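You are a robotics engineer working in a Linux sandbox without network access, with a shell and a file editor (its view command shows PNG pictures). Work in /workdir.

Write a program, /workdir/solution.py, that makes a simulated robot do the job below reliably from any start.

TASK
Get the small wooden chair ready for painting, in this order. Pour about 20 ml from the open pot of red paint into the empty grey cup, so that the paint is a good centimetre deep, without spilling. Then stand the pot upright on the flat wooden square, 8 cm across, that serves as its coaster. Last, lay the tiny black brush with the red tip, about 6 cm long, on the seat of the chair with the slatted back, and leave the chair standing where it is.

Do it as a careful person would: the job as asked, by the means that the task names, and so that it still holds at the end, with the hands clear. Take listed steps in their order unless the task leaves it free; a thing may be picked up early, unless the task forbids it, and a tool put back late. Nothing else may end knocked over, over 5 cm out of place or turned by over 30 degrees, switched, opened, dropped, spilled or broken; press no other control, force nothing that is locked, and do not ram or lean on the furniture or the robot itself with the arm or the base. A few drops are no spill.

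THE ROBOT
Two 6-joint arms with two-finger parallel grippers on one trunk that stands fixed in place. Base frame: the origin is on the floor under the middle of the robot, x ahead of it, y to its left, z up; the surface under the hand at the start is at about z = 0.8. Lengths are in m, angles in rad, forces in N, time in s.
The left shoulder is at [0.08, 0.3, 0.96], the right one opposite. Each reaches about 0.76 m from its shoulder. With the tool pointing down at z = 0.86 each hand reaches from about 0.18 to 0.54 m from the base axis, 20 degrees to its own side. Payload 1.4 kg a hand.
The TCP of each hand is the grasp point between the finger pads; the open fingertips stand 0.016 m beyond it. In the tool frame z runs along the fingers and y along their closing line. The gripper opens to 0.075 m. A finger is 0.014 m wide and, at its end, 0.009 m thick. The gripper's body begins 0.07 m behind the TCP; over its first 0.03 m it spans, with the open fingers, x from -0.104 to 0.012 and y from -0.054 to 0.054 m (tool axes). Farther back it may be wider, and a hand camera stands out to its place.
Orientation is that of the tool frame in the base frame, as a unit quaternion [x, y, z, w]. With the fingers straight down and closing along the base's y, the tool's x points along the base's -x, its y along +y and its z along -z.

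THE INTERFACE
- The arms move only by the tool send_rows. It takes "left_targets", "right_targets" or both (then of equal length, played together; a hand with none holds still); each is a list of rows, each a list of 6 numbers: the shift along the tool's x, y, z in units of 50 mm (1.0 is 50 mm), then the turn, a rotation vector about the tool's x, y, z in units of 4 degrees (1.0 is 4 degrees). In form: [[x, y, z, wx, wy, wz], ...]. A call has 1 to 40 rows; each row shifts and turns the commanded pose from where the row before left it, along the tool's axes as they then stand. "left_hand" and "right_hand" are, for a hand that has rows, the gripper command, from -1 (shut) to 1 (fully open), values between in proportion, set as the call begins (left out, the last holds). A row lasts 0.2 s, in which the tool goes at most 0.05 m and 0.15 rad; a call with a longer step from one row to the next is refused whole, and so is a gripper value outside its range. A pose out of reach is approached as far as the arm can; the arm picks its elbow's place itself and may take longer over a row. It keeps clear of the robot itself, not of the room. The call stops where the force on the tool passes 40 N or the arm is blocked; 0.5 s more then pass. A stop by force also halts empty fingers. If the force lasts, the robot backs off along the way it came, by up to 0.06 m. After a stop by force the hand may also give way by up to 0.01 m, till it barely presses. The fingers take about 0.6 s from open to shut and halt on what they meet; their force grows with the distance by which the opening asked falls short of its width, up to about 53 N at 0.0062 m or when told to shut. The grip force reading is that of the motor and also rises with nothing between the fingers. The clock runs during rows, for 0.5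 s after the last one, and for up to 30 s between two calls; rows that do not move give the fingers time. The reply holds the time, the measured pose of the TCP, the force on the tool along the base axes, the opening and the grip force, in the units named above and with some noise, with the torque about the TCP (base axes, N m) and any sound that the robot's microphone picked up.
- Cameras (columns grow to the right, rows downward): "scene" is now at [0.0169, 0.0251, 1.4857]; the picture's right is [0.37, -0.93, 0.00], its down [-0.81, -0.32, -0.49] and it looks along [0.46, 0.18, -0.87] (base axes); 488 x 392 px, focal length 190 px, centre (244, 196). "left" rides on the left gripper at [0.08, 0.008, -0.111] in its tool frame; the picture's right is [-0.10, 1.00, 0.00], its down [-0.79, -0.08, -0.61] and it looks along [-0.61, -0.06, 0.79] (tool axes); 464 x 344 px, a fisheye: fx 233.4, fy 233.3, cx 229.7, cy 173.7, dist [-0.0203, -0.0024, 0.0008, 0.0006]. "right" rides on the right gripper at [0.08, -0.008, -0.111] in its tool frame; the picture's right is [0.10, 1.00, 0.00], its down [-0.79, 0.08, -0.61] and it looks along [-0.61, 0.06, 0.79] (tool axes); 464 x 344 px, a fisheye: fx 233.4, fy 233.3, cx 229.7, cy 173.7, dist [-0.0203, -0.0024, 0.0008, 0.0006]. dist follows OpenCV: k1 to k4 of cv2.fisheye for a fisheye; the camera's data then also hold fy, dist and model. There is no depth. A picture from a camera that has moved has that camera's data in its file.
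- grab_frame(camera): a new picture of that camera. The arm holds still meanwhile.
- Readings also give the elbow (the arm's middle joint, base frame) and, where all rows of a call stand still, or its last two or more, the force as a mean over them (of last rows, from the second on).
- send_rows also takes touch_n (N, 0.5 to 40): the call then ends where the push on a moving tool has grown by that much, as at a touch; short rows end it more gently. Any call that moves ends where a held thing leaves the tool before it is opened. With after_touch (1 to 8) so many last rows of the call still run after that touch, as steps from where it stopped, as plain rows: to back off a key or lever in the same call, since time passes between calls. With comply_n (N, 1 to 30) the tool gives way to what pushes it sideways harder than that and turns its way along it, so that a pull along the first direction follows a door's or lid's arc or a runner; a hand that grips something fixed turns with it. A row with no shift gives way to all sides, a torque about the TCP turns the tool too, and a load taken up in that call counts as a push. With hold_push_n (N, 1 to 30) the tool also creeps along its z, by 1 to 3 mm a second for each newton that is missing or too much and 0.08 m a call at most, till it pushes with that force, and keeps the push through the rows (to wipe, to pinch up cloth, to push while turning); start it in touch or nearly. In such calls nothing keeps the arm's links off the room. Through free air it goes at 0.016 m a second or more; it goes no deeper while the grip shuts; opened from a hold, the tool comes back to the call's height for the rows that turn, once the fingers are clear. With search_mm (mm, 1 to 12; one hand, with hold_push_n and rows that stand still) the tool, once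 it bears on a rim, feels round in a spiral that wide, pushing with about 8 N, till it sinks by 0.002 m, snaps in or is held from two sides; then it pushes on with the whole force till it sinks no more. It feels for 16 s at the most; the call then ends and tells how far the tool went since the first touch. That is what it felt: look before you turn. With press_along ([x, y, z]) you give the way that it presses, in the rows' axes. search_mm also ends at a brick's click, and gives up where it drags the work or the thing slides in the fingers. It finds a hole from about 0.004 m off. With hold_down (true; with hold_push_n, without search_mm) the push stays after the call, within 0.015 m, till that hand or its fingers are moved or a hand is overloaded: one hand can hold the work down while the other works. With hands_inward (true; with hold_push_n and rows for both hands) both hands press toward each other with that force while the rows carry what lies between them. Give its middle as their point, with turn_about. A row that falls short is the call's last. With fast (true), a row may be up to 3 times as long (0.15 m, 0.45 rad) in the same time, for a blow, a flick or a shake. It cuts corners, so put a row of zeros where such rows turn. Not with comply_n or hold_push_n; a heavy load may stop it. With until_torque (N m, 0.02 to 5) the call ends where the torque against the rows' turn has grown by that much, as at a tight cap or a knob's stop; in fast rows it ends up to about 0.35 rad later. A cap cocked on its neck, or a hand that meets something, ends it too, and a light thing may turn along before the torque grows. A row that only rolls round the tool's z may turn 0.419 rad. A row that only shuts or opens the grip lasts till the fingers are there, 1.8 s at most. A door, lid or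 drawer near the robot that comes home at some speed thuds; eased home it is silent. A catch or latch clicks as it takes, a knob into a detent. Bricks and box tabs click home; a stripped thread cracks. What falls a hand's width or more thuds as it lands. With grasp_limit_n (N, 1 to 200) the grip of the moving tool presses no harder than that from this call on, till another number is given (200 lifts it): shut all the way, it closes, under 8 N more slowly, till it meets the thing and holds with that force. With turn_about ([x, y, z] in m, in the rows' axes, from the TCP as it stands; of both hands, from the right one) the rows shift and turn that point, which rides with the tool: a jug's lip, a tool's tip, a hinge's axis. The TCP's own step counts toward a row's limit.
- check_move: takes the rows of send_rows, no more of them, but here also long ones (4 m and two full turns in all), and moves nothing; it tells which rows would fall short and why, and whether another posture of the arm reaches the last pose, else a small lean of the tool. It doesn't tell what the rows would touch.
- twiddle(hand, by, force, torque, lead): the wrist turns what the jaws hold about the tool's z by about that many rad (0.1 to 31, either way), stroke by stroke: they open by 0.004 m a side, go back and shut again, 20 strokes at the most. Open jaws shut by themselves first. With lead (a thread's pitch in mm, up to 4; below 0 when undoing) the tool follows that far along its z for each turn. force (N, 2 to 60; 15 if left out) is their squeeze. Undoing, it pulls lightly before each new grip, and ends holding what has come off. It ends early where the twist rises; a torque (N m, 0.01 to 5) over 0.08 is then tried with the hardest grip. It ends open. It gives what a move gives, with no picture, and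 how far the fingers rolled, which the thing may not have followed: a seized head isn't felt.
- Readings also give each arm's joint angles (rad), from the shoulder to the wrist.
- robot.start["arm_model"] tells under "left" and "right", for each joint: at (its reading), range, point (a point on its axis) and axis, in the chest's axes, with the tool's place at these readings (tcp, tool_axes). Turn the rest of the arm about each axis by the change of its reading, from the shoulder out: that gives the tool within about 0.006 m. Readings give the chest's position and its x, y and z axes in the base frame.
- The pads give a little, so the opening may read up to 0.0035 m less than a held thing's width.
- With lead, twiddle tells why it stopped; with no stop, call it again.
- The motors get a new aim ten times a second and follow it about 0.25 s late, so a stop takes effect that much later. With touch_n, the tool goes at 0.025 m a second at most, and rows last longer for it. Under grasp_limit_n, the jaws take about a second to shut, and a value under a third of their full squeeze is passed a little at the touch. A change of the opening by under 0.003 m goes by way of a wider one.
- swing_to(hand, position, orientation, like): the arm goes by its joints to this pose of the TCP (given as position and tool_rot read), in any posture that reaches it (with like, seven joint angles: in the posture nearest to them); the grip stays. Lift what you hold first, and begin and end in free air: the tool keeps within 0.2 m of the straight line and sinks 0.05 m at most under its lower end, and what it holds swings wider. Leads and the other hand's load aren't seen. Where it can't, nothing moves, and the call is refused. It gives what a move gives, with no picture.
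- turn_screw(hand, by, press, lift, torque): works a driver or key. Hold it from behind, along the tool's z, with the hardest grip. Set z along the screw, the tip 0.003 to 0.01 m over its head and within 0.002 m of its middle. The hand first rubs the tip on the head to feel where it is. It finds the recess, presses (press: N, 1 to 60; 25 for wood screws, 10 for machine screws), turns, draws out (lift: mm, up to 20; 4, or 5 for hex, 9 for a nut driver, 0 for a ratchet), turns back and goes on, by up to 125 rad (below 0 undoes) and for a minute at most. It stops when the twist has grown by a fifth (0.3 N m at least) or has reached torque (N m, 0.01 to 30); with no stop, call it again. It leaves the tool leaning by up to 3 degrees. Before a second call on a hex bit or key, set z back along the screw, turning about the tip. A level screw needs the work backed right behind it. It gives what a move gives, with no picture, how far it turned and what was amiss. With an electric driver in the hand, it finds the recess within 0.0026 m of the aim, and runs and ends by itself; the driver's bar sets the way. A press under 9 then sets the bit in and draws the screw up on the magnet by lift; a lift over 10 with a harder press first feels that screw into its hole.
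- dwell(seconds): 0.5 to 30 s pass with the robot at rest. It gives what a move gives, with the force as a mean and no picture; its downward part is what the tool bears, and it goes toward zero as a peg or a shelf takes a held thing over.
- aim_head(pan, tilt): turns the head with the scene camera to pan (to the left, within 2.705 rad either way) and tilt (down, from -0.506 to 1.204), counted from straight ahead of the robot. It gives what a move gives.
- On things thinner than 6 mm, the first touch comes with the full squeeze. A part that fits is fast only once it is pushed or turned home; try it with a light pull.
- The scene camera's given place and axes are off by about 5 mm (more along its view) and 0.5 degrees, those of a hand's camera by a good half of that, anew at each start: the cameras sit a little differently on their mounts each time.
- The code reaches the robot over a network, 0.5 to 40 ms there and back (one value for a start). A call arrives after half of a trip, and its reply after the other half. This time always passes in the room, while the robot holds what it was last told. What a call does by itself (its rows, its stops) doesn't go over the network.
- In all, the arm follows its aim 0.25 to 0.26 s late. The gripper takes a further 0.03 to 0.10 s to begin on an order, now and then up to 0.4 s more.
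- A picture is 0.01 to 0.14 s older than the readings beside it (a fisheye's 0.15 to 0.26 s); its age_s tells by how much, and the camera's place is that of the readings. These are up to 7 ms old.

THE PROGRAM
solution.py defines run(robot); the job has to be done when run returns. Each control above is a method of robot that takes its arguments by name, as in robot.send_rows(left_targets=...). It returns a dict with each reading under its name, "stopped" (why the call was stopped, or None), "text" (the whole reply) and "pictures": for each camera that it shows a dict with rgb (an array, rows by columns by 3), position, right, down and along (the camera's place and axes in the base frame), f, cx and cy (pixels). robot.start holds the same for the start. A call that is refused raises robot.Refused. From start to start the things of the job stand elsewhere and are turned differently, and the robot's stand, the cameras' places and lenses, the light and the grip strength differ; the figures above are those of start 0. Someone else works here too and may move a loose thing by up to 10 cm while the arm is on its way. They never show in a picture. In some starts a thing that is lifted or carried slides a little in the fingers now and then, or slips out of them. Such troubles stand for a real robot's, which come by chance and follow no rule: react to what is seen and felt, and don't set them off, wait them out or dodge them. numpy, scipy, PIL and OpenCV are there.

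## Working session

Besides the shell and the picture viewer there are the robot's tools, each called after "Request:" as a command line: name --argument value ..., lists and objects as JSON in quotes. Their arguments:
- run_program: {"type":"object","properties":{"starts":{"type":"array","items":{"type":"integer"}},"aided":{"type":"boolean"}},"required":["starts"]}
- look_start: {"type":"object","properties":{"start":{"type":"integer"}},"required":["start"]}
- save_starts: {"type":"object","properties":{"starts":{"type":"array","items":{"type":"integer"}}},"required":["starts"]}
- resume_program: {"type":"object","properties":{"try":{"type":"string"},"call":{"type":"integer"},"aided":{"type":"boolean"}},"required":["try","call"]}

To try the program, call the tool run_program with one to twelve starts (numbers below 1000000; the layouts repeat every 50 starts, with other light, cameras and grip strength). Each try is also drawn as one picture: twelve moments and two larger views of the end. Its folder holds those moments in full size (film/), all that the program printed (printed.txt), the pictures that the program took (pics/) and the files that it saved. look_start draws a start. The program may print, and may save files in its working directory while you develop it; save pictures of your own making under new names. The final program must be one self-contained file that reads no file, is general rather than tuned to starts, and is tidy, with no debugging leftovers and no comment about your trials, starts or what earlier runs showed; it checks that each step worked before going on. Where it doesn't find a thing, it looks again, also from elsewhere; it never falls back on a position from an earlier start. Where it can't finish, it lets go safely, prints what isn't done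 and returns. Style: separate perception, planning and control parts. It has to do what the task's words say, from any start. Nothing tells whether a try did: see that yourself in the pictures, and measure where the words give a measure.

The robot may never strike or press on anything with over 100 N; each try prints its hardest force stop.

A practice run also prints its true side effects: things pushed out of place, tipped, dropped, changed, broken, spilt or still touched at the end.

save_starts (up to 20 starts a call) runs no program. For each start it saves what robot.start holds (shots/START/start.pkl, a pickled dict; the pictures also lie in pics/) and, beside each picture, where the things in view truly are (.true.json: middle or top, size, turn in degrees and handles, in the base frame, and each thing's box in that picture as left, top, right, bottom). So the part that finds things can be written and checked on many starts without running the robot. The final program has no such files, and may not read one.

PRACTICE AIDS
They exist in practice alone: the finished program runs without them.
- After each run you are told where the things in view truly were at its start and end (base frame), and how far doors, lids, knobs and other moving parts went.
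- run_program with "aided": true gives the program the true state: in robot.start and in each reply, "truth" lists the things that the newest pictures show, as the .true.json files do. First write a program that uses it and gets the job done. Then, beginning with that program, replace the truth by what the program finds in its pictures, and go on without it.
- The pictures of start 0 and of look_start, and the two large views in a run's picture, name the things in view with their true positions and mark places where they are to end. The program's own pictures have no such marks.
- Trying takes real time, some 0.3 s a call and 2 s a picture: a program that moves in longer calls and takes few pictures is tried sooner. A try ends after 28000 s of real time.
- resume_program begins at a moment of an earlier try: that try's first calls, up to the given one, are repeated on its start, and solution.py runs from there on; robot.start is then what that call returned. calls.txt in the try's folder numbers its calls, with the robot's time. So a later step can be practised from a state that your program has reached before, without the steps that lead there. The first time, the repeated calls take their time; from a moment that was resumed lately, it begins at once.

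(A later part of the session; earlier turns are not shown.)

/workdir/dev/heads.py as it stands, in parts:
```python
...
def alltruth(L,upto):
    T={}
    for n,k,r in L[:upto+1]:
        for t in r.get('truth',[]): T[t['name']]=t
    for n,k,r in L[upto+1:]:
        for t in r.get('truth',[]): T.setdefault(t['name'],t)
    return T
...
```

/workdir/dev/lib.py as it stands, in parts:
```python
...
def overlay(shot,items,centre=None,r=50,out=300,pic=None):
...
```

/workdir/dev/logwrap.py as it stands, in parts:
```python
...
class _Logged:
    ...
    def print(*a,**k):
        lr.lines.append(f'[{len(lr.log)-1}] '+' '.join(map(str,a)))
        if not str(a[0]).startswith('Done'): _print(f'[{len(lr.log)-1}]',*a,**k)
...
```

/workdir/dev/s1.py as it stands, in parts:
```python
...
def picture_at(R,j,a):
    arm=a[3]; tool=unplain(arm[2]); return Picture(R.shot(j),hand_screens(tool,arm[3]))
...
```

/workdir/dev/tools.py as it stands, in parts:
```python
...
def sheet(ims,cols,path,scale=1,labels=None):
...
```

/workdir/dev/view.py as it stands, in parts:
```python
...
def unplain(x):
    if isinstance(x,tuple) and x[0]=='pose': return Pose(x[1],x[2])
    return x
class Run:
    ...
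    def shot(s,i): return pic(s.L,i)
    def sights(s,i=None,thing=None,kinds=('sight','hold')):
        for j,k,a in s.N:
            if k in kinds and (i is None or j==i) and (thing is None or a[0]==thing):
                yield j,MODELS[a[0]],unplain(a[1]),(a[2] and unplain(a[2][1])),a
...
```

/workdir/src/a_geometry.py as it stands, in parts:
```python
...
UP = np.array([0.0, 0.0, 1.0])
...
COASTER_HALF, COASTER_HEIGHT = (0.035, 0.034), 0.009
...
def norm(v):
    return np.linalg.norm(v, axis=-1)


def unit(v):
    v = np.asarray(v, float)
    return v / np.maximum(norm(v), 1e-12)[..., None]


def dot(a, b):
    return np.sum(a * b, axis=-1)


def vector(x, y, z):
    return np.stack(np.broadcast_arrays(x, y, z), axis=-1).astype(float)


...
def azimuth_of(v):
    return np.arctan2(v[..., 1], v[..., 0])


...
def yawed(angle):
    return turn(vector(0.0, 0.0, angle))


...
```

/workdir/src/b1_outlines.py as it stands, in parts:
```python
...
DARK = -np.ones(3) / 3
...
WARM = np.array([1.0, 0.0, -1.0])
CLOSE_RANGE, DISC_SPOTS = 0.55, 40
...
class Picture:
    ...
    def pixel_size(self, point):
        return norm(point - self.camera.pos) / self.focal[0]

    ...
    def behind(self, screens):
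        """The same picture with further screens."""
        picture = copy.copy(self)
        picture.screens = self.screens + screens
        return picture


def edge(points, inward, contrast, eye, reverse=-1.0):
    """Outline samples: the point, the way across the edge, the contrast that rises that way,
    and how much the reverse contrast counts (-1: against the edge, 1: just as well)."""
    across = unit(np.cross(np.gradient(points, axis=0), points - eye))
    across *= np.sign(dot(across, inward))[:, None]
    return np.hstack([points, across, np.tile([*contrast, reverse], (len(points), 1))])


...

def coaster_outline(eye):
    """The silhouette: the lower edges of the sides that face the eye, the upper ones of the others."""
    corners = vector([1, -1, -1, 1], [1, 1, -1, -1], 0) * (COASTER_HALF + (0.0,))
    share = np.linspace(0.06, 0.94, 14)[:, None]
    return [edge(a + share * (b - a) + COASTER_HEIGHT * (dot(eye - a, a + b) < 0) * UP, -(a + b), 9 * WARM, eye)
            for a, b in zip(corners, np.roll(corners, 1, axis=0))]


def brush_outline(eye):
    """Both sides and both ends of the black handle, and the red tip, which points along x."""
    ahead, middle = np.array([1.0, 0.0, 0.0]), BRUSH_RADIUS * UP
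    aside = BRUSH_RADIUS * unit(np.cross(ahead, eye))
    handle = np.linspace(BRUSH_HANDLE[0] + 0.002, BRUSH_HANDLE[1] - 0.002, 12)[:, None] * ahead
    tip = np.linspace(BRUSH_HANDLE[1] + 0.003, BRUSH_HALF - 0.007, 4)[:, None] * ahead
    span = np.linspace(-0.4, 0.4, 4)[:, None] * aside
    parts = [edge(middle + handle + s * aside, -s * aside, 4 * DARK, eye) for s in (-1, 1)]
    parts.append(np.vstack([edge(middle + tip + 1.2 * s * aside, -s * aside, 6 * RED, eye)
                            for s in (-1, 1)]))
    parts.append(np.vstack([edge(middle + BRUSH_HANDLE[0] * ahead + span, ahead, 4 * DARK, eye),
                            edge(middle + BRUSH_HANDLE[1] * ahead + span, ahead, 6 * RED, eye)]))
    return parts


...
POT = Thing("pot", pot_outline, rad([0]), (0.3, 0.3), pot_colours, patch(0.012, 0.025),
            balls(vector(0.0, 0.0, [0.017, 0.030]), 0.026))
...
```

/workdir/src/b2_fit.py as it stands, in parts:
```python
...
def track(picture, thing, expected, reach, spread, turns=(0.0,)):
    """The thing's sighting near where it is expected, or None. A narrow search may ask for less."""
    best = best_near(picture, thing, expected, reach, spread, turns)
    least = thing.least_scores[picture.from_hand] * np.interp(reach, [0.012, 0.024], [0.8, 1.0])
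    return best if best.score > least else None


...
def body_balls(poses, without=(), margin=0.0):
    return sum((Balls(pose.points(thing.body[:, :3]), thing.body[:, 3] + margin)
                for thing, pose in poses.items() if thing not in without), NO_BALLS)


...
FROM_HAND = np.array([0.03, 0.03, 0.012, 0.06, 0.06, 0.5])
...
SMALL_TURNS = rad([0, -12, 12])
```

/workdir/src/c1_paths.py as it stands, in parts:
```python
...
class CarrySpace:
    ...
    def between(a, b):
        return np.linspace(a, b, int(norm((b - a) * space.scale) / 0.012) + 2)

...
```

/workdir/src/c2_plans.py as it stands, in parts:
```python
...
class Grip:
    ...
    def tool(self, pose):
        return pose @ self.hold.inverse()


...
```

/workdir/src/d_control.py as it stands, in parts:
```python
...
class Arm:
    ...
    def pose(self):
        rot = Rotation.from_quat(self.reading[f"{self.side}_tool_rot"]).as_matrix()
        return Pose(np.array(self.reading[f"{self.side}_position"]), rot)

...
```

Request:
run_program --starts '[4,8,9,10,11,12,16,17]' --aided true

```text
start 4: the program ran to its end; ended at 440 s after 179 calls; force stops 0; side effects: none; picture: runs/021_start4/film.png
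truly, at the start (base frame, m): pot of red paint middle [0.533, -0.147, 0.823], turned -164.0 degrees; paint mixing cup middle [0.443, 0.012, 0.823], turned 1.0 degrees; seat blank middle [0.687, -0.023, 0.804], turned -39.0 degrees; stubby brush middle [0.475, 0.167, 0.802], turned -126.0 degrees; small wooden chair middle [0.565, 0.254, 0.885], turned -73.0 degrees; rinsing glass middle [0.665, 0.355, 0.846], turned 180.0 degrees; lid of the green paint middle [0.67, 0.245, 0.845], turned 180.0 degrees; pot of green paint middle [0.67, 0.245, 0.823], turned 180.0 degrees; lid of the red paint middle [0.7, 0.15, 0.806], turned -180.0 degrees; model table middle [0.71, 0.475, 0.85], turned 172.0 degrees; lid of the blue paint middle [0.75, 0.245, 0.845], turned 180.0 degrees; pot of blue paint middle [0.75, 0.245, 0.823], turned 180.0 degrees
truly, at the end (base frame, m): pot of red paint middle [0.689, -0.023, 0.832], turned 149.0 degrees; paint mixing cup middle [0.443, 0.012, 0.823], turned 1.0 degrees; seat blank middle [0.687, -0.023, 0.804], turned -39.0 degrees; stubby brush middle [0.58, 0.269, 0.873], turned 127.0 degrees; small wooden chair middle [0.566, 0.253, 0.885], turned -72.0 degrees
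truly, parts that move: teach arm fore link turns from 0 (shut) to 100 (open) degrees: 0 at the start, 0 to 0 on the way, 0 at the end; teach arm hand turns from 0 (shut) to 110 (open) degrees: 0 at the start, 0 to 0 on the way, 0 at the end; teach arm upper link turns from 0 (shut) to 60 (open) degrees: -0 at the start, -0 to -0 on the way, -0 at the end; teach arm swivel turns from 0 (shut) to -45 (open) degrees: -0 at the start, -0 to -0 on the way, -0 at the end

start 8: the program ran to its end; ended at 327 s after 151 calls; force stops 0; side effects: none; picture: runs/021_start8/film.png
truly, at the start (base frame, m): pot of red paint middle [0.418, -0.129, 0.823], turned 80.0 degrees; paint mixing cup middle [0.46, 0.05, 0.823], turned -53.0 degrees; seat blank middle [0.67, -0.078, 0.804], turned -92.0 degrees; stubby brush middle [0.4, 0.229, 0.802], turned -18.0 degrees; small wooden chair middle [0.475, 0.388, 0.885], turned 44.0 degrees; rinsing glass middle [0.665, 0.355, 0.846], turned 180.0 degrees; lid of the green paint middle [0.67, 0.245, 0.845], turned 180.0 degrees; pot of green paint middle [0.67, 0.245, 0.823], turned 180.0 degrees; lid of the red paint middle [0.7, 0.15, 0.806], turned -180.0 degrees; model table middle [0.71, 0.475, 0.85], turned 172.0 degrees; lid of the blue paint middle [0.75, 0.245, 0.845], turned 180.0 degrees; pot of blue paint middle [0.75, 0.245, 0.823], turned 180.0 degrees
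truly, at the end (base frame, m): pot of red paint middle [0.68, -0.082, 0.832], turned 33.0 degrees; paint mixing cup middle [0.46, 0.05, 0.823], turned -53.0 degrees; seat blank middle [0.671, -0.077, 0.804], turned -93.0 degrees; stubby brush middle [0.465, 0.402, 0.873], turned 26.0 degrees; small wooden chair middle [0.475, 0.388, 0.885], turned 44.0 degrees
truly, parts that move: teach arm fore link turns from 0 (shut) to 100 (open) degrees: 0 at the start, 0 to 0 on the way, 0 at the end; teach arm hand turns from 0 (shut) to 110 (open) degrees: 0 at the start, 0 to 0 on the way, 0 at the end; teach arm upper link turns from 0 (shut) to 60 (open) degrees: -0 at the start, -0 to -0 on the way, -0 at the end; teach arm swivel turns from 0 (shut) to -45 (open) degrees: -0 at the start, -0 to -0 on the way, -0 at the end

start 9: the program ran to its end; ended at 681 s after 339 calls; force stops 0; side effects: none; picture: runs/021_start9/film.png
truly, at the start (base frame, m): pot of red paint middle [0.495, -0.195, 0.823], turned 8.0 degrees; paint mixing cup middle [0.394, 0.037, 0.823], turned 65.0 degrees; seat blank middle [0.636, -0.061, 0.804], turned 171.0 degrees; stubby brush middle [0.577, 0.118, 0.802], turned -135.0 degrees; small wooden chair middle [0.426, 0.195, 0.885], turned -118.0 degrees; rinsing glass middle [0.665, 0.305, 0.846], turned 180.0 degrees; lid of the green paint middle [0.67, 0.195, 0.845], turned 180.0 degrees; pot of green paint middle [0.67, 0.195, 0.823], turned 180.0 degrees; model table middle [0.71, 0.425, 0.85], turned 172.0 degrees; lid of the blue paint middle [0.75, 0.195, 0.845], turned 180.0 degrees; pot of blue paint middle [0.75, 0.195, 0.823], turned 180.0 degrees; lid of the red paint middle [0.7, 0.1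, 0.806], turned -180.0 degrees; red art brush middle [0.825, 0.265, 0.805], turned 3.0 degrees; blue art brush middle [0.83, 0.305, 0.805], turned -3.0 degrees; beeswax block middle [0.675, 0.64, 0.811], turned -85.0 degrees; model stool middle [0.88, 0.39, 0.837], turned -168.0 degrees
truly, at the end (base frame, m): pot of red paint middle [0.664, -0.045, 0.832], turned 24.0 degrees; paint mixing cup middle [0.394, 0.037, 0.823], turned 64.0 degrees; seat blank middle [0.653, -0.054, 0.804], turned 169.0 degrees; small wooden chair middle [0.426, 0.195, 0.885], turned -118.0 degrees
truly, parts that move: teach arm fore link turns from 0 (shut) to 100 (open) degrees: 0 at the start, 0 to 0 on the way, 0 at the end; teach arm upper link turns from 0 (shut) to 60 (open) degrees: -0 at the start, -0 to -0 on the way, -0 at the end; teach arm swivel turns from 0 (shut) to -45 (open) degrees: -0 at the start, -0 to -0 on the way, -0 at the end; teach arm hand turns from 0 (shut) to 110 (open) degrees: 0 at the start, 0 to 0 on the way, 0 at the end
[117] Trying again: the pot stands over the coaster's edge.
[148] Trying again: the pot stands over the coaster's edge.
[179] Trying again: the pot stands over the coaster's edge.
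[210] Trying again: the pot stands over the coaster's edge.
[241] Trying again: the pot stands over the coaster's edge.
[274] Trying again: the pot stands over the coaster's edge.
[305] Trying again: the pot stands over the coaster's edge.
[339] Trying again: the pot stands over the coaster's edge.
[339] Not done: standing the pot on its coaster; laying the brush on the chair.

start 10: the program ran to its end; ended at 737 s after 327 calls; force stops 0; side effects: none; picture: runs/021_start10/film.png
truly, at the start (base frame, m): pot of red paint middle [0.453, -0.169, 0.823], turned 44.0 degrees; paint mixing cup middle [0.601, 0.014, 0.823], turned 120.0 degrees; seat blank middle [0.575, -0.281, 0.804], turned -126.0 degrees; stubby brush middle [0.482, 0.133, 0.802], turned -117.0 degrees; small wooden chair middle [0.43, 0.326, 0.885], turned -32.0 degrees; rinsing glass middle [0.665, 0.305, 0.846], turned 180.0 degrees; lid of the green paint middle [0.67, 0.195, 0.845], turned 180.0 degrees; pot of green paint middle [0.67, 0.195, 0.823], turned 180.0 degrees; model table middle [0.71, 0.425, 0.85], turned 172.0 degrees; lid of the blue paint middle [0.75, 0.195, 0.845], turned 180.0 degrees; pot of blue paint middle [0.75, 0.195, 0.823], turned 180.0 degrees; lid of the red paint middle [0.7, 0.1, 0.806], turned -180.0 degrees; red art brush middle [0.825, 0.265, 0.805], turned 3.0 degrees; blue art brush middle [0.83, 0.305, 0.805], turned -3.0 degrees; beeswax block middle [0.675, 0.64, 0.811], turned -85.0 degrees; model stool middle [0.88, 0.39, 0.837], turned -168.0 degrees
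truly, at the end (base frame, m): pot of red paint middle [0.586, -0.276, 0.832], turned -145.0 degrees; paint mixing cup middle [0.601, 0.014, 0.823], turned 120.0 degrees; seat blank middle [0.575, -0.281, 0.804], turned -126.0 degrees; stubby brush middle [0.437, 0.341, 0.873], turned -64.0 degrees; small wooden chair middle [0.43, 0.326, 0.885], turned -32.0 degrees
truly, parts that move: teach arm swivel turns from 0 (shut) to -45 (open) degrees: -0 at the start, -0 to -0 on the way, -0 at the end; teach arm fore link turns from 0 (shut) to 100 (open) degrees: 0 at the start, 0 to 0 on the way, 0 at the end; teach arm upper link turns from 0 (shut) to 60 (open) degrees: -0 at the start, -0 to -0 on the way, -0 at the end; teach arm hand turns from 0 (shut) to 110 (open) degrees: 0 at the start, 0 to 0 on the way, 0 at the end
[26] Trying again: the way leads out of the right arm's reach.
[62] Trying again: the way leads out of the left arm's reach.
[93] Trying again: the left arm cannot reach the cup like this.
[165] Trying again: there is too little paint in the cup.

start 11: the program ran to its end; ended at 292 s after 123 calls; force stops 0; side effects: none; picture: runs/021_start11/film.png
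truly, at the start (base frame, m): pot of red paint middle [0.51, -0.076, 0.823], turned 52.0 degrees; paint mixing cup middle [0.44, 0.015, 0.823], turned -53.0 degrees; seat blank middle [0.49, -0.223, 0.804], turned 129.0 degrees; small wooden chair middle [0.448, 0.338, 0.885], turned 119.0 degrees; rinsing glass middle [0.665, 0.305, 0.846], turned 180.0 degrees; lid of the green paint middle [0.67, 0.195, 0.845], turned 180.0 degrees; pot of green paint middle [0.67, 0.195, 0.823], turned 180.0 degrees; model table middle [0.71, 0.425, 0.85], turned 172.0 degrees; lid of the red paint middle [0.7, 0.1, 0.806], turned -180.0 degrees
truly, at the end (base frame, m): pot of red paint middle [0.496, -0.225, 0.832], turned -154.0 degrees; paint mixing cup middle [0.44, 0.015, 0.823], turned -53.0 degrees; seat blank middle [0.49, -0.223, 0.804], turned 129.0 degrees; stubby brush middle [0.437, 0.33, 0.873], turned 90.0 degrees; small wooden chair middle [0.448, 0.338, 0.885], turned 119.0 degrees
truly, parts that move: teach arm fore link turns from 0 (shut) to 100 (open) degrees: 0 at the start, 0 to 0 on the way, 0 at the end; teach arm hand turns from 0 (shut) to 110 (open) degrees: 0 at the start, 0 to 0 on the way, 0 at the end; teach arm upper link turns from 0 (shut) to 60 (open) degrees: -0 at the start, -0 to -0 on the way, -0 at the end

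start 12: the program ran to its end; ended at 365 s after 158 calls; force stops 0; side effects: none; picture: runs/021_start12/film.png
truly, at the start (base frame, m): pot of red paint middle [0.633, -0.021, 0.823], turned -120.0 degrees; paint mixing cup middle [0.46, -0.007, 0.823], turned -167.0 degrees; seat blank middle [0.567, -0.256, 0.804], turned -148.0 degrees; stubby brush middle [0.61, 0.112, 0.802], turned 28.0 degrees; small wooden chair middle [0.544, 0.333, 0.885], turned 111.0 degrees; rinsing glass middle [0.715, 0.305, 0.846], turned 180.0 degrees; lid of the green paint middle [0.72, 0.195, 0.845], turned 180.0 degrees; pot of green paint middle [0.72, 0.195, 0.823], turned 180.0 degrees; model table middle [0.76, 0.425, 0.85], turned 172.0 degrees; lid of the red paint middle [0.75, 0.1, 0.806], turned -180.0 degrees; lid of the blue paint middle [0.8, 0.195, 0.845], turned 180.0 degrees; pot of blue paint middle [0.8, 0.195, 0.823], turned 180.0 degrees
truly, at the end (base frame, m): pot of red paint middle [0.565, -0.253, 0.832], turned 38.0 degrees; paint mixing cup middle [0.46, -0.007, 0.823], turned -167.0 degrees; seat blank middle [0.567, -0.256, 0.804], turned -149.0 degrees; stubby brush middle [0.518, 0.336, 0.873], turned -39.0 degrees; small wooden chair middle [0.544, 0.333, 0.885], turned 111.0 degrees
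truly, parts that move: teach arm fore link turns from 0 (shut) to 100 (open) degrees: 0 at the start, 0 to 0 on the way, 0 at the end; teach arm hand turns from 0 (shut) to 110 (open) degrees: 0 at the start, 0 to 0 on the way, 0 at the end; teach arm upper link turns from 0 (shut) to 60 (open) degrees: -0 at the start, -0 to -0 on the way, -0 at the end

start 16: the program ran to its end; ended at 298 s after 120 calls; force stops 0; side effects: none; picture: runs/021_start16/film.png
truly, at the start (base frame, m): pot of red paint middle [0.432, -0.087, 0.823], turned 6.0 degrees; paint mixing cup middle [0.556, -0.021, 0.823], turned -55.0 degrees; seat blank middle [0.538, -0.187, 0.804], turned 61.0 degrees; stubby brush middle [0.424, -0.003, 0.802], turned -62.0 degrees; small wooden chair middle [0.409, 0.211, 0.885], turned 179.0 degrees; rinsing glass middle [0.665, 0.305, 0.846], turned 180.0 degrees; lid of the green paint middle [0.67, 0.195, 0.845], turned 180.0 degrees; pot of green paint middle [0.67, 0.195, 0.823], turned 180.0 degrees; model table middle [0.71, 0.425, 0.85], turned 172.0 degrees; lid of the blue paint middle [0.75, 0.195, 0.845], turned 180.0 degrees; pot of blue paint middle [0.75, 0.195, 0.823], turned 180.0 degrees; lid of the red paint middle [0.7, 0.1, 0.806], turned -180.0 degrees; red art brush middle [0.825, 0.265, 0.805], turned 3.0 degrees; blue art brush middle [0.83, 0.305, 0.805], turned -3.0 degrees; beeswax block middle [0.675, 0.64, 0.811], turned -85.0 degrees; model stool middle [0.88, 0.39, 0.837], turned -168.0 degrees
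truly, at the end (base frame, m): pot of red paint middle [0.541, -0.18, 0.832], turned 32.0 degrees; paint mixing cup middle [0.556, -0.021, 0.823], turned -55.0 degrees; seat blank middle [0.537, -0.188, 0.804], turned 61.0 degrees; stubby brush middle [0.408, 0.184, 0.873], turned 19.0 degrees; small wooden chair middle [0.408, 0.208, 0.885], turned -178.0 degrees
truly, parts that move: teach arm fore link turns from 0 (shut) to 100 (open) degrees: 0 at the start, 0 to 0 on the way, 0 at the end; teach arm upper link turns from 0 (shut) to 60 (open) degrees: -0 at the start, -0 to -0 on the way, -0 at the end; teach arm hand turns from 0 (shut) to 110 (open) degrees: 0 at the start, 0 to 0 on the way, 0 at the end

start 17: the program ran to its end; ended at 413 s after 188 calls; force stops 0; side effects: none; picture: runs/021_start17/film.png
truly, at the start (base frame, m): pot of red paint middle [0.54, -0.147, 0.823], turned 134.0 degrees; paint mixing cup middle [0.646, 0.031, 0.823], turned 160.0 degrees; seat blank middle [0.595, -0.301, 0.804], turned -62.0 degrees; stubby brush middle [0.429, 0.052, 0.802], turned -36.0 degrees; small wooden chair middle [0.526, 0.257, 0.885], turned -49.0 degrees; rinsing glass middle [0.715, 0.305, 0.846], turned 180.0 degrees; lid of the green paint middle [0.72, 0.195, 0.845], turned 180.0 degrees; pot of green paint middle [0.72, 0.195, 0.823], turned 180.0 degrees
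truly, at the end (base frame, m): pot of red paint middle [0.607, -0.302, 0.832], turned 34.0 degrees; paint mixing cup middle [0.646, 0.031, 0.823], turned 159.0 degrees; seat blank middle [0.596, -0.301, 0.804], turned -62.0 degrees; stubby brush middle [0.539, 0.28, 0.873], turned -67.0 degrees; small wooden chair middle [0.526, 0.257, 0.885], turned -49.0 degrees
truly, parts that move: teach arm upper link turns from 0 (shut) to 60 (open) degrees: -0 at the start, -0 to -0 on the way, -0 at the end; teach arm fore link turns from 0 (shut) to 100 (open) degrees: 0 at the start, 0 to 0 on the way, 0 at the end; teach arm hand turns from 0 (shut) to 110 (open) degrees: 0 at the start, 0 to 0 on the way, 0 at the end
```

```bash
cd /workdir && python -m dev.sum 021
```

```text
== 021_start4 [10] pot right p5 l0 | [43] depth 52.2 12.8 12.9 | [60] depth 60.2 21.5 23.3 | [77] pot right p4 l-0 stop [0.38,-0.09,0.8] | [91] touch [-0.2,0.1,0.6] | [105] pot left p50 l0 | [127] touch [1.3,-1.6,9.6] | [134] on coaster [-3.6,-1.8,8.1] | [136] on coaster 2.3 | [137] brush left p40 l0 | [170] touch [1.6,0.2,0.3] | [179] on seat [12.,5.5,66.] | cpu 82
== 021_start8 [10] pot right p5 l0 | [41] depth 52.8 13. 12.3 | [56] depth 60.3 21.3 22.7 | [60] pot right p4 l0 stop [0.41,-0.06,0.8] | [73] touch [1.2,0.6,0.8] | [81] pot right p50 l0 | [107] touch [1.8,0.3,0.8] | [114] on coaster [-0.6,-6.9,14.8] | [115] on coaster 6.9 | [116] brush left p10 l0 | [144] touch [0.5,0.2,4.7] | [151] on seat [13.1,-4.6,73.5] | cpu 47
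== 021_start9 [10] pot right p5 l0 | [42] depth 51.8 12.4 12.4 | [59] depth 59.5 19.6 19.2 | [63] pot right p5 l-0 stop [0.41,-0.09,0.8] | [78] touch [-1.1,-0.8,-0.1] | [86] pot right p44 l0 | [109] touch [2.9,2.4,8.4] | [116] on coaster [3.2,-4.3,16.4] | [117] on coaster 30.6 | [117] Trying again: the pot stands over the coaster's edge. | [119] pot right p50 l0 | [140] touch [2.5,1.5,6.] | [147] on coaster [2.,-0.9,13.2] | [148] on coaster 19.3 | [148] Trying again: the pot stands over the coaster's edge. | [150] pot right p50 l0 | [171] touch [1.5,1.4,5.8] | [178] on coaster [2.,0.3,13.2] | [179] on coaster 20. | [179] Trying again: the pot stands over the coaster's edge. | [181] pot right p50 l0 | [202] touch [2.3,1.,5.5] | [209] on coaster [6.3,-4.3,13.1] | [210] on coaster 27.7 | [210] Trying again: the pot stands over the coaster's edge. | [212] pot right p50 l0 | [233] touch [4.,1.6,7.5] | [240] on coaster [1.9,-1.9,14.5] | [241] on coaster 24.2 | [241] Trying again: the pot stands over the coaster's edge. | [243] pot right p50 l0 | [266] touch [2.1,2.9,6.2] | [273] on coaster [3.8,-5.9,12.8] | [274] on coaster 32.5 | [274] Trying again: the pot stands over the coaster's edge. | [276] pot right p50 l0 | [297] touch [2.7,2.3,6.1] | [304] on coaster [2.,-0.9,13.1] | [305] on coaster 29.5 | [305] Trying again: the pot stands over the coaster's edge. | [307] pot right p50 l0 | [331] touch [2.4,1.8,5.8] | [338] on coaster [1.2,-2.,12.8] | [339] on coaster 31.7 | [339] Trying again: the pot stands over the coaster's edge. | [339] Not done: standing the pot on its coaster; laying the brush on the chair. | cpu 97
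== 021_start10 [10] pot right p15 l0 | [26] Trying again: the way leads out of the right arm's reach. | [28] pot right p10 l0 stop [0.41,0.,0.8] | [41] touch [1.5,1.5,4.3] | [49] pot left p10 l0 | [62] Trying again: the way leads out of the left arm's reach. | [64] pot left p6 l0 stop [0.41,0.18,0.8] | [71] touch [0.6,-0.6,18.3] | [79] pot left p10 l0 | [93] Trying again: the left arm cannot reach the cup like this. | [95] pot left p10 l-0 stop [0.41,0.03,0.8] | [109] touch [1.4,-1.3,4.4] | [117] pot left p15 l0 | [142] depth 41. 0. None | [149] depth 41. 0. None | [156] depth 41. 0. None | [163] depth 41. 0. None | [165] Trying again: there is too little paint in the cup. | [167] pot left p14 l1 stop [0.41,0.18,0.8] | [179] touch [1.3,-0.8,4.1] | [187] pot left p20 l0 | [218] depth 52.9 13.5 None | [233] depth 59.7 20. 19.8 | [237] pot left p20 l-0 stop [0.47,0.03,0.8] | [250] touch [0.4,-0.4,2.9] | [258] pot right p30 l0 | [280] touch [3.4,0.7,5.4] | [287] on coaster [3.8,-1.1,14.2] | [288] on coaster 12.1 | [289] brush left p10 l0 | [320] touch [-0.5,-0.2,-1.3] | [327] on seat [10.6,5.9,70.2] | cpu 96
== 021_start11 [10] pot right p5 l0 | [44] depth 52.3 12.6 12.2 | [61] depth 59.9 20.3 20.4 | [65] pot right p5 l1 | [78] touch [3.7,0.9,1.4] | [85] on coaster [2.8,5.6,11.] | [86] on coaster 6.2 | [87] brush left p10 l0 | [116] touch [1.6,0.8,3.5] | [123] on seat [4.5,2.6,73.3] | cpu 39
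== 021_start12 [10] pot right p44 l0 stop [0.5,-0.15,0.8] | [34] touch [2.7,1.4,6.4] | [42] pot right p5 l0 | [45] sight cup NONE w74.9 | [75] depth 52.6 13.3 13.7 | [92] depth 59.6 20.3 21. | [96] pot right p5 l-0 | [109] touch [-1.,-0.1,1.5] | [116] on coaster [0.7,-2.8,10.2] | [117] on coaster 5.8 | [123] brush left p40 l0 | [151] touch [4.,-0.6,3.1] | [158] on seat [7.6,-4.4,68.2] | cpu 57
== 021_start16 [10] pot right p5 l0 | [41] depth 52.1 12.5 12.3 | [56] depth 60.1 20.6 21. | [60] pot right p5 l-0 | [73] touch [0.2,-0.7,3.9] | [80] on coaster [4.2,-4.4,12.7] | [81] on coaster 7.8 | [82] brush left p10 l0 | [113] touch [0.9,-0.3,3.1] | [120] on seat [21.3,-1.4,73.7] | cpu 45
== 021_start17 [10] pot right p36 l0 stop [0.5,0.09,0.8] | [38] touch [2.2,1.7,3.3] | [46] pot left p20 l0 | [78] depth 53. 13.8 14.2 | [93] depth 59.7 20.1 20.1 | [97] pot left p20 l-0 stop [0.47,-0.03,0.8] | [113] touch [0.1,-1.6,5.3] | [122] pot right p36 l0 | [143] touch [2.3,0.4,7.4] | [150] on coaster [1.6,-3.4,15.3] | [151] on coaster 10.6 | [152] brush left p30 l0 | [181] touch [1.,-0.2,-0.1] | [188] on seat [15.1,2.1,66.7] | cpu 52
```

```bash
cd /workdir && cat > dev/k1.py <<'E'
from dev.s1 import *
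tiles=[];lab=[]
for name in sys.argv[1].split(','):
    R=Run(name)
    for j,m,e,p,a in list(R.sights(None,'coaster'))[:3]:
        P=picture_at(R,j,a); g=a[3][4]; tool=unplain(a[3][2]); P=P.behind(body_balls({POT:tool@unplain(g[3])}))
        r=np.clip(.05/P.pixel_size(p.pos),30,90)
        tiles.append(overlay(R.shot(j),[(m,p)],p.pos,r,330,pic=P)[::-1,::-1].copy()); lab.append(f'{name[4:]} {j}')
sheet(tiles,6,'pics/a.png',labels=lab)
E
python -m dev.k1 021_start9,021_start8,021_start10,021_start17,021_start16,021_start12; grep 'sight coaster' runs/021_start{9,8,10,17}/notes.txt | cut -c10-110 | awk 'NR<4||NR>24'
```

```text
start9/notes.txt:[100] sight coaster 0.75 vis 1.00 d[24.,5.2,-22.1] r[-2.1,2.,-1.] w44.6
start9/notes.txt:[102] sight coaster 0.67 vis 0.71 d[4.1,8.1,5.2] r[0.7,-0.3,0.2] w44.6
start9/notes.txt:[104] sight coaster 0.67 vis 0.71 d[-3.7,-0.2,3.8] r[0.1,-0.1,0.3] w44.6
start8/notes.txt:[96] sight coaster 0.64 vis 0.62 d[20.1,24.,17.] r[1.5,1.1,1.1] w45.0
start8/notes.txt:[98] sight coaster 0.66 vis 0.89 d[-3.,-3.3,-2.1] r[1.2,0.3,0.1] w45.0
start8/notes.txt:[100] sight coaster 0.54 vis 0.79 d[-12.4,0.3,-0.5] r[-0.6,-3.2,-1.9] w45.0
start10/notes.txt:[273] sight coaster 0.82 vis 0.80 d[6.3,-3.6,-7.] r[-0.5,0.1,-3.2] w45.8
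start10/notes.txt:[275] sight coaster 0.73 vis 0.70 d[0.,0.8,1.] r[0.5,-0.2,0.5] w45.0
start10/notes.txt:[277] sight coaster 0.80 vis 0.70 d[0.1,-2.,0.5] r[0.3,-0.2,-0.] w45.0
start17/notes.txt:[136] sight coaster 0.71 vis 1.00 d[-12.7,-3.3,-2.6] r[-4.8,2.3,0.2] w45.3
start17/notes.txt:[138] sight coaster 0.68 vis 0.75 d[-1.3,4.2,-2.3] r[-0.,-0.2,0.6] w45.3
start17/notes.txt:[140] sight coaster 0.76 vis 0.68 d[7.3,-0.7,-0.3] r[-1.5,0.4,-1.2] w45.3
```

View /workdir/pics/a.png

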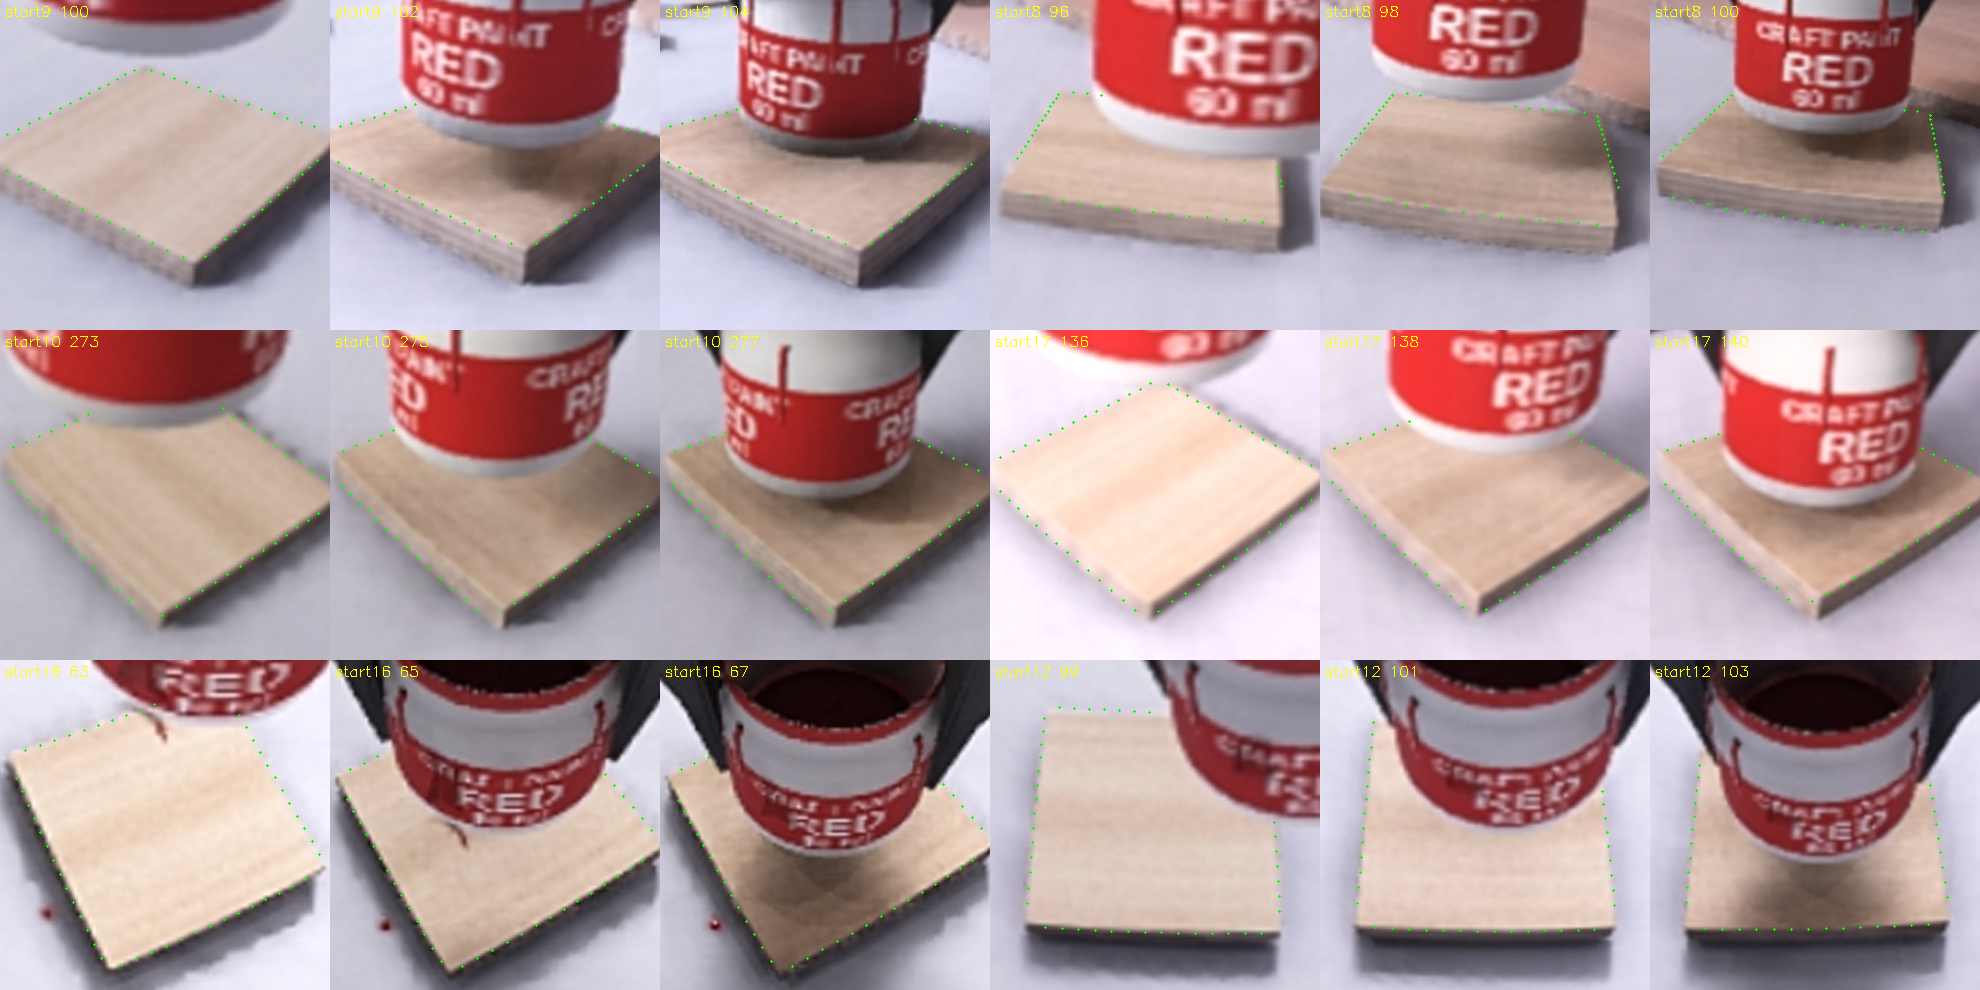

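```bash
cd /workdir && cat > dev/y.py <<'E'
from dev.ed import *
between('b1_outlines.py','def coaster_outline','def brush_outline','''def coaster_outline(eye):
    """The top face and, from close by, the foot of each darker side that faces the eye."""
    corners = vector([1, -1, -1, 1], [1, 1, -1, -1], 0) * (COASTER_HALF + (0.0,))
    parts = []
    for a, b in zip(corners, np.roll(corners, 1, axis=0)):
        foot = a + np.linspace(0.08, 0.92, 14)[:, None] * (b - a)
        top = foot + COASTER_HEIGHT * UP
        if norm(eye) < CLOSE_RANGE and dot(unit(eye - a), unit(a + b)) > 0.25:
            parts.append(np.vstack([edge(top, -(a + b), 7 * WARM - 4 * DARK, eye),
                                    edge(foot[1::2], UP, 7 * WARM + 4 * DARK, eye, 0.0)]))
        else:
            parts.append(edge(top, -(a + b), 9 * WARM, eye))
    return parts


''')
E
python -m dev.y; cat > dev/k2.py <<'E'
# coaster looks against the truth (through the pot seen after release)
from dev.s1 import *
from dev.heads import alltruth
from multiprocessing import Pool
def one(name):
    R=Run(name); S=list(R.sights(None,'coaster'))[:3]
    if len(S)<3: return name,None
    after=next((x for x in R.sights(None,'pot',('sight',)) if x[0]>S[-1][0]),None)
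    if not after or after[3] is None: return name,None
    T=alltruth(R.L,after[0]); T0=alltruth(R.L,S[0][0]); off=np.array(T['pot of red paint']['centre'])-T0['seat blank']['centre']; ref=after[3].pos-[off[0],off[1],.009]
    out=[]; prev=None
    for n,(j,m,e,p,a) in enumerate(S):
        P=picture_at(R,j,a); g=a[3][4]; tool=unplain(a[3][2]); P=P.behind(body_balls({POT:tool@unplain(g[3])}))
        s=track(P,m,e,.04,FROM_HAND,SMALL_TURNS) if n==0 else track(P,m,prev,.012,FROM_HAND)
        if not s: out.append('none'); prev=p; continue
        prev=s.pose; fw=yawed(-azimuth_of(s.pose.pos-P.camera.pos))
        out.append(f"{s.score:.2f}{np.round(1000*fw@(s.pose.pos-ref)).astype(int)}")
    return name,' '.join(out)+f" was {np.round(1000*fw@(p.pos-ref)).astype(int)} elev {np.degrees(np.arcsin(unit(P.camera.pos-s.pose.pos)[2])):.0f}"
if __name__=='__main__':
    with Pool(2) as p:
        for n,t in p.map(one,[d[5:] for d in sorted(glob.glob('runs/0*')) if int(d[5:8])>=15],1):
            if t: print(n,t)
E
export OMP_NUM_THREADS=1 OPENBLAS_NUM_THREADS=1; python -m dev.k2
```

```text
015_start1 0.82[-4  4 -1] 0.74[ 2  1 -3] 0.75[-2  2  0] was [-3  2  1] elev 28
015_start13 0.89[-6  0 -5] 0.84[ 4  0 -4] 0.74[ 5 -1  0] was [ 7 -1  0] elev 30
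015_start14 0.83[ 1 -4 -2] 0.75[-7  0  1] 0.60[ 0  1 -1] was [-9  4  2] elev 30
015_start15 0.85[ 4  6 -3] 0.64[ 3  0 -3] 0.32[ 2  0 -4] was [ 3 -1 -4] elev 15
019_start0 0.86[ 2 -4 -3] 0.75[ 4  1 -3] 0.78[ 3  3 -3] was [ 3  3 -3] elev 34
019_start1 0.81[ 0 -1 -3] 0.72[-5  0  1] 0.65[-5  0  1] was [ 2 -3 -2] elev 28
019_start14 0.82[ 1 -4 -2] 0.75[-7  0  1] 0.68[-8  5  1] was [-9  5  1] elev 28
019_start2 0.84[-4 -5 -3] 0.80[ 0 -4 -2] 0.66[ 2 -3  0] was [ 1 -3  1] elev 27
020_start1 0.79[-1  3 -2] 0.77[ 2  1 -3] 0.82[ 0  1 -1] was [ 0  1 -1] elev 36
020_start3 0.83[-2 -3 -3] 0.76[-3  1  1] 0.78[-2  2  2] was [-3  2  2] elev 42
020_start4 0.86[-3 -2 -6] 0.80[ 1  1 -3] 0.79[2 2 0] was [-20   4   0] elev 16
020_start5 0.79[ 0 -2 -1] 0.73[-1 -2 -1] 0.57[-1 -3 -1] was [ 0 -4 -2] elev 27
020_start6 0.75[ 0 -1  0] 0.72[ 0  0 -1] 0.65[ 0  1 -2] was [ 0  1 -2] elev 28
020_start7 0.90[ 1  1 -2] 0.89[ 2  1 -2] 0.90[ 2  0 -1] was [ 1  1 -1] elev 38
021_start10 0.80[-3  3  2] 0.67[-4  4  1] 0.75[-3  2  1] was [ 8  2 -5] elev 39
021_start11 0.87[2 2 0] 0.81[ 2 -1 -3] 0.79[ 2 -2 -2] was [ 3 -1 -2] elev 60
021_start12 0.79[-4 -4  0] 0.79[ 0 -1  1] 0.77[ 3  1 -1] was [ 6  1 -1] elev 62
021_start16 0.79[-2  1 -1] 0.87[1 1 0] 0.81[3 0 0] was [ 6  0 -4] elev 61
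021_start17 0.72[-3 -2  1] 0.70[-7  2 -2] 0.74[-6  2  0] was [ 8  2 -6] elev 36
021_start4 0.87[-1 -2 -6] 0.60[-16   3  -1] 0.43[3 2 1] was [5 2 1] elev 21
021_start8 0.73[ 4  0 -3] 0.79[ 4 -3 -5] 0.43[ 4 -3 -6] was [ 3 -3 -6] elev 22
021_start9 0.82[ 0 -5 -4] 0.68[ 3  1 -1] 0.70[4 3 0] was [27  1 -7] elev 27
```

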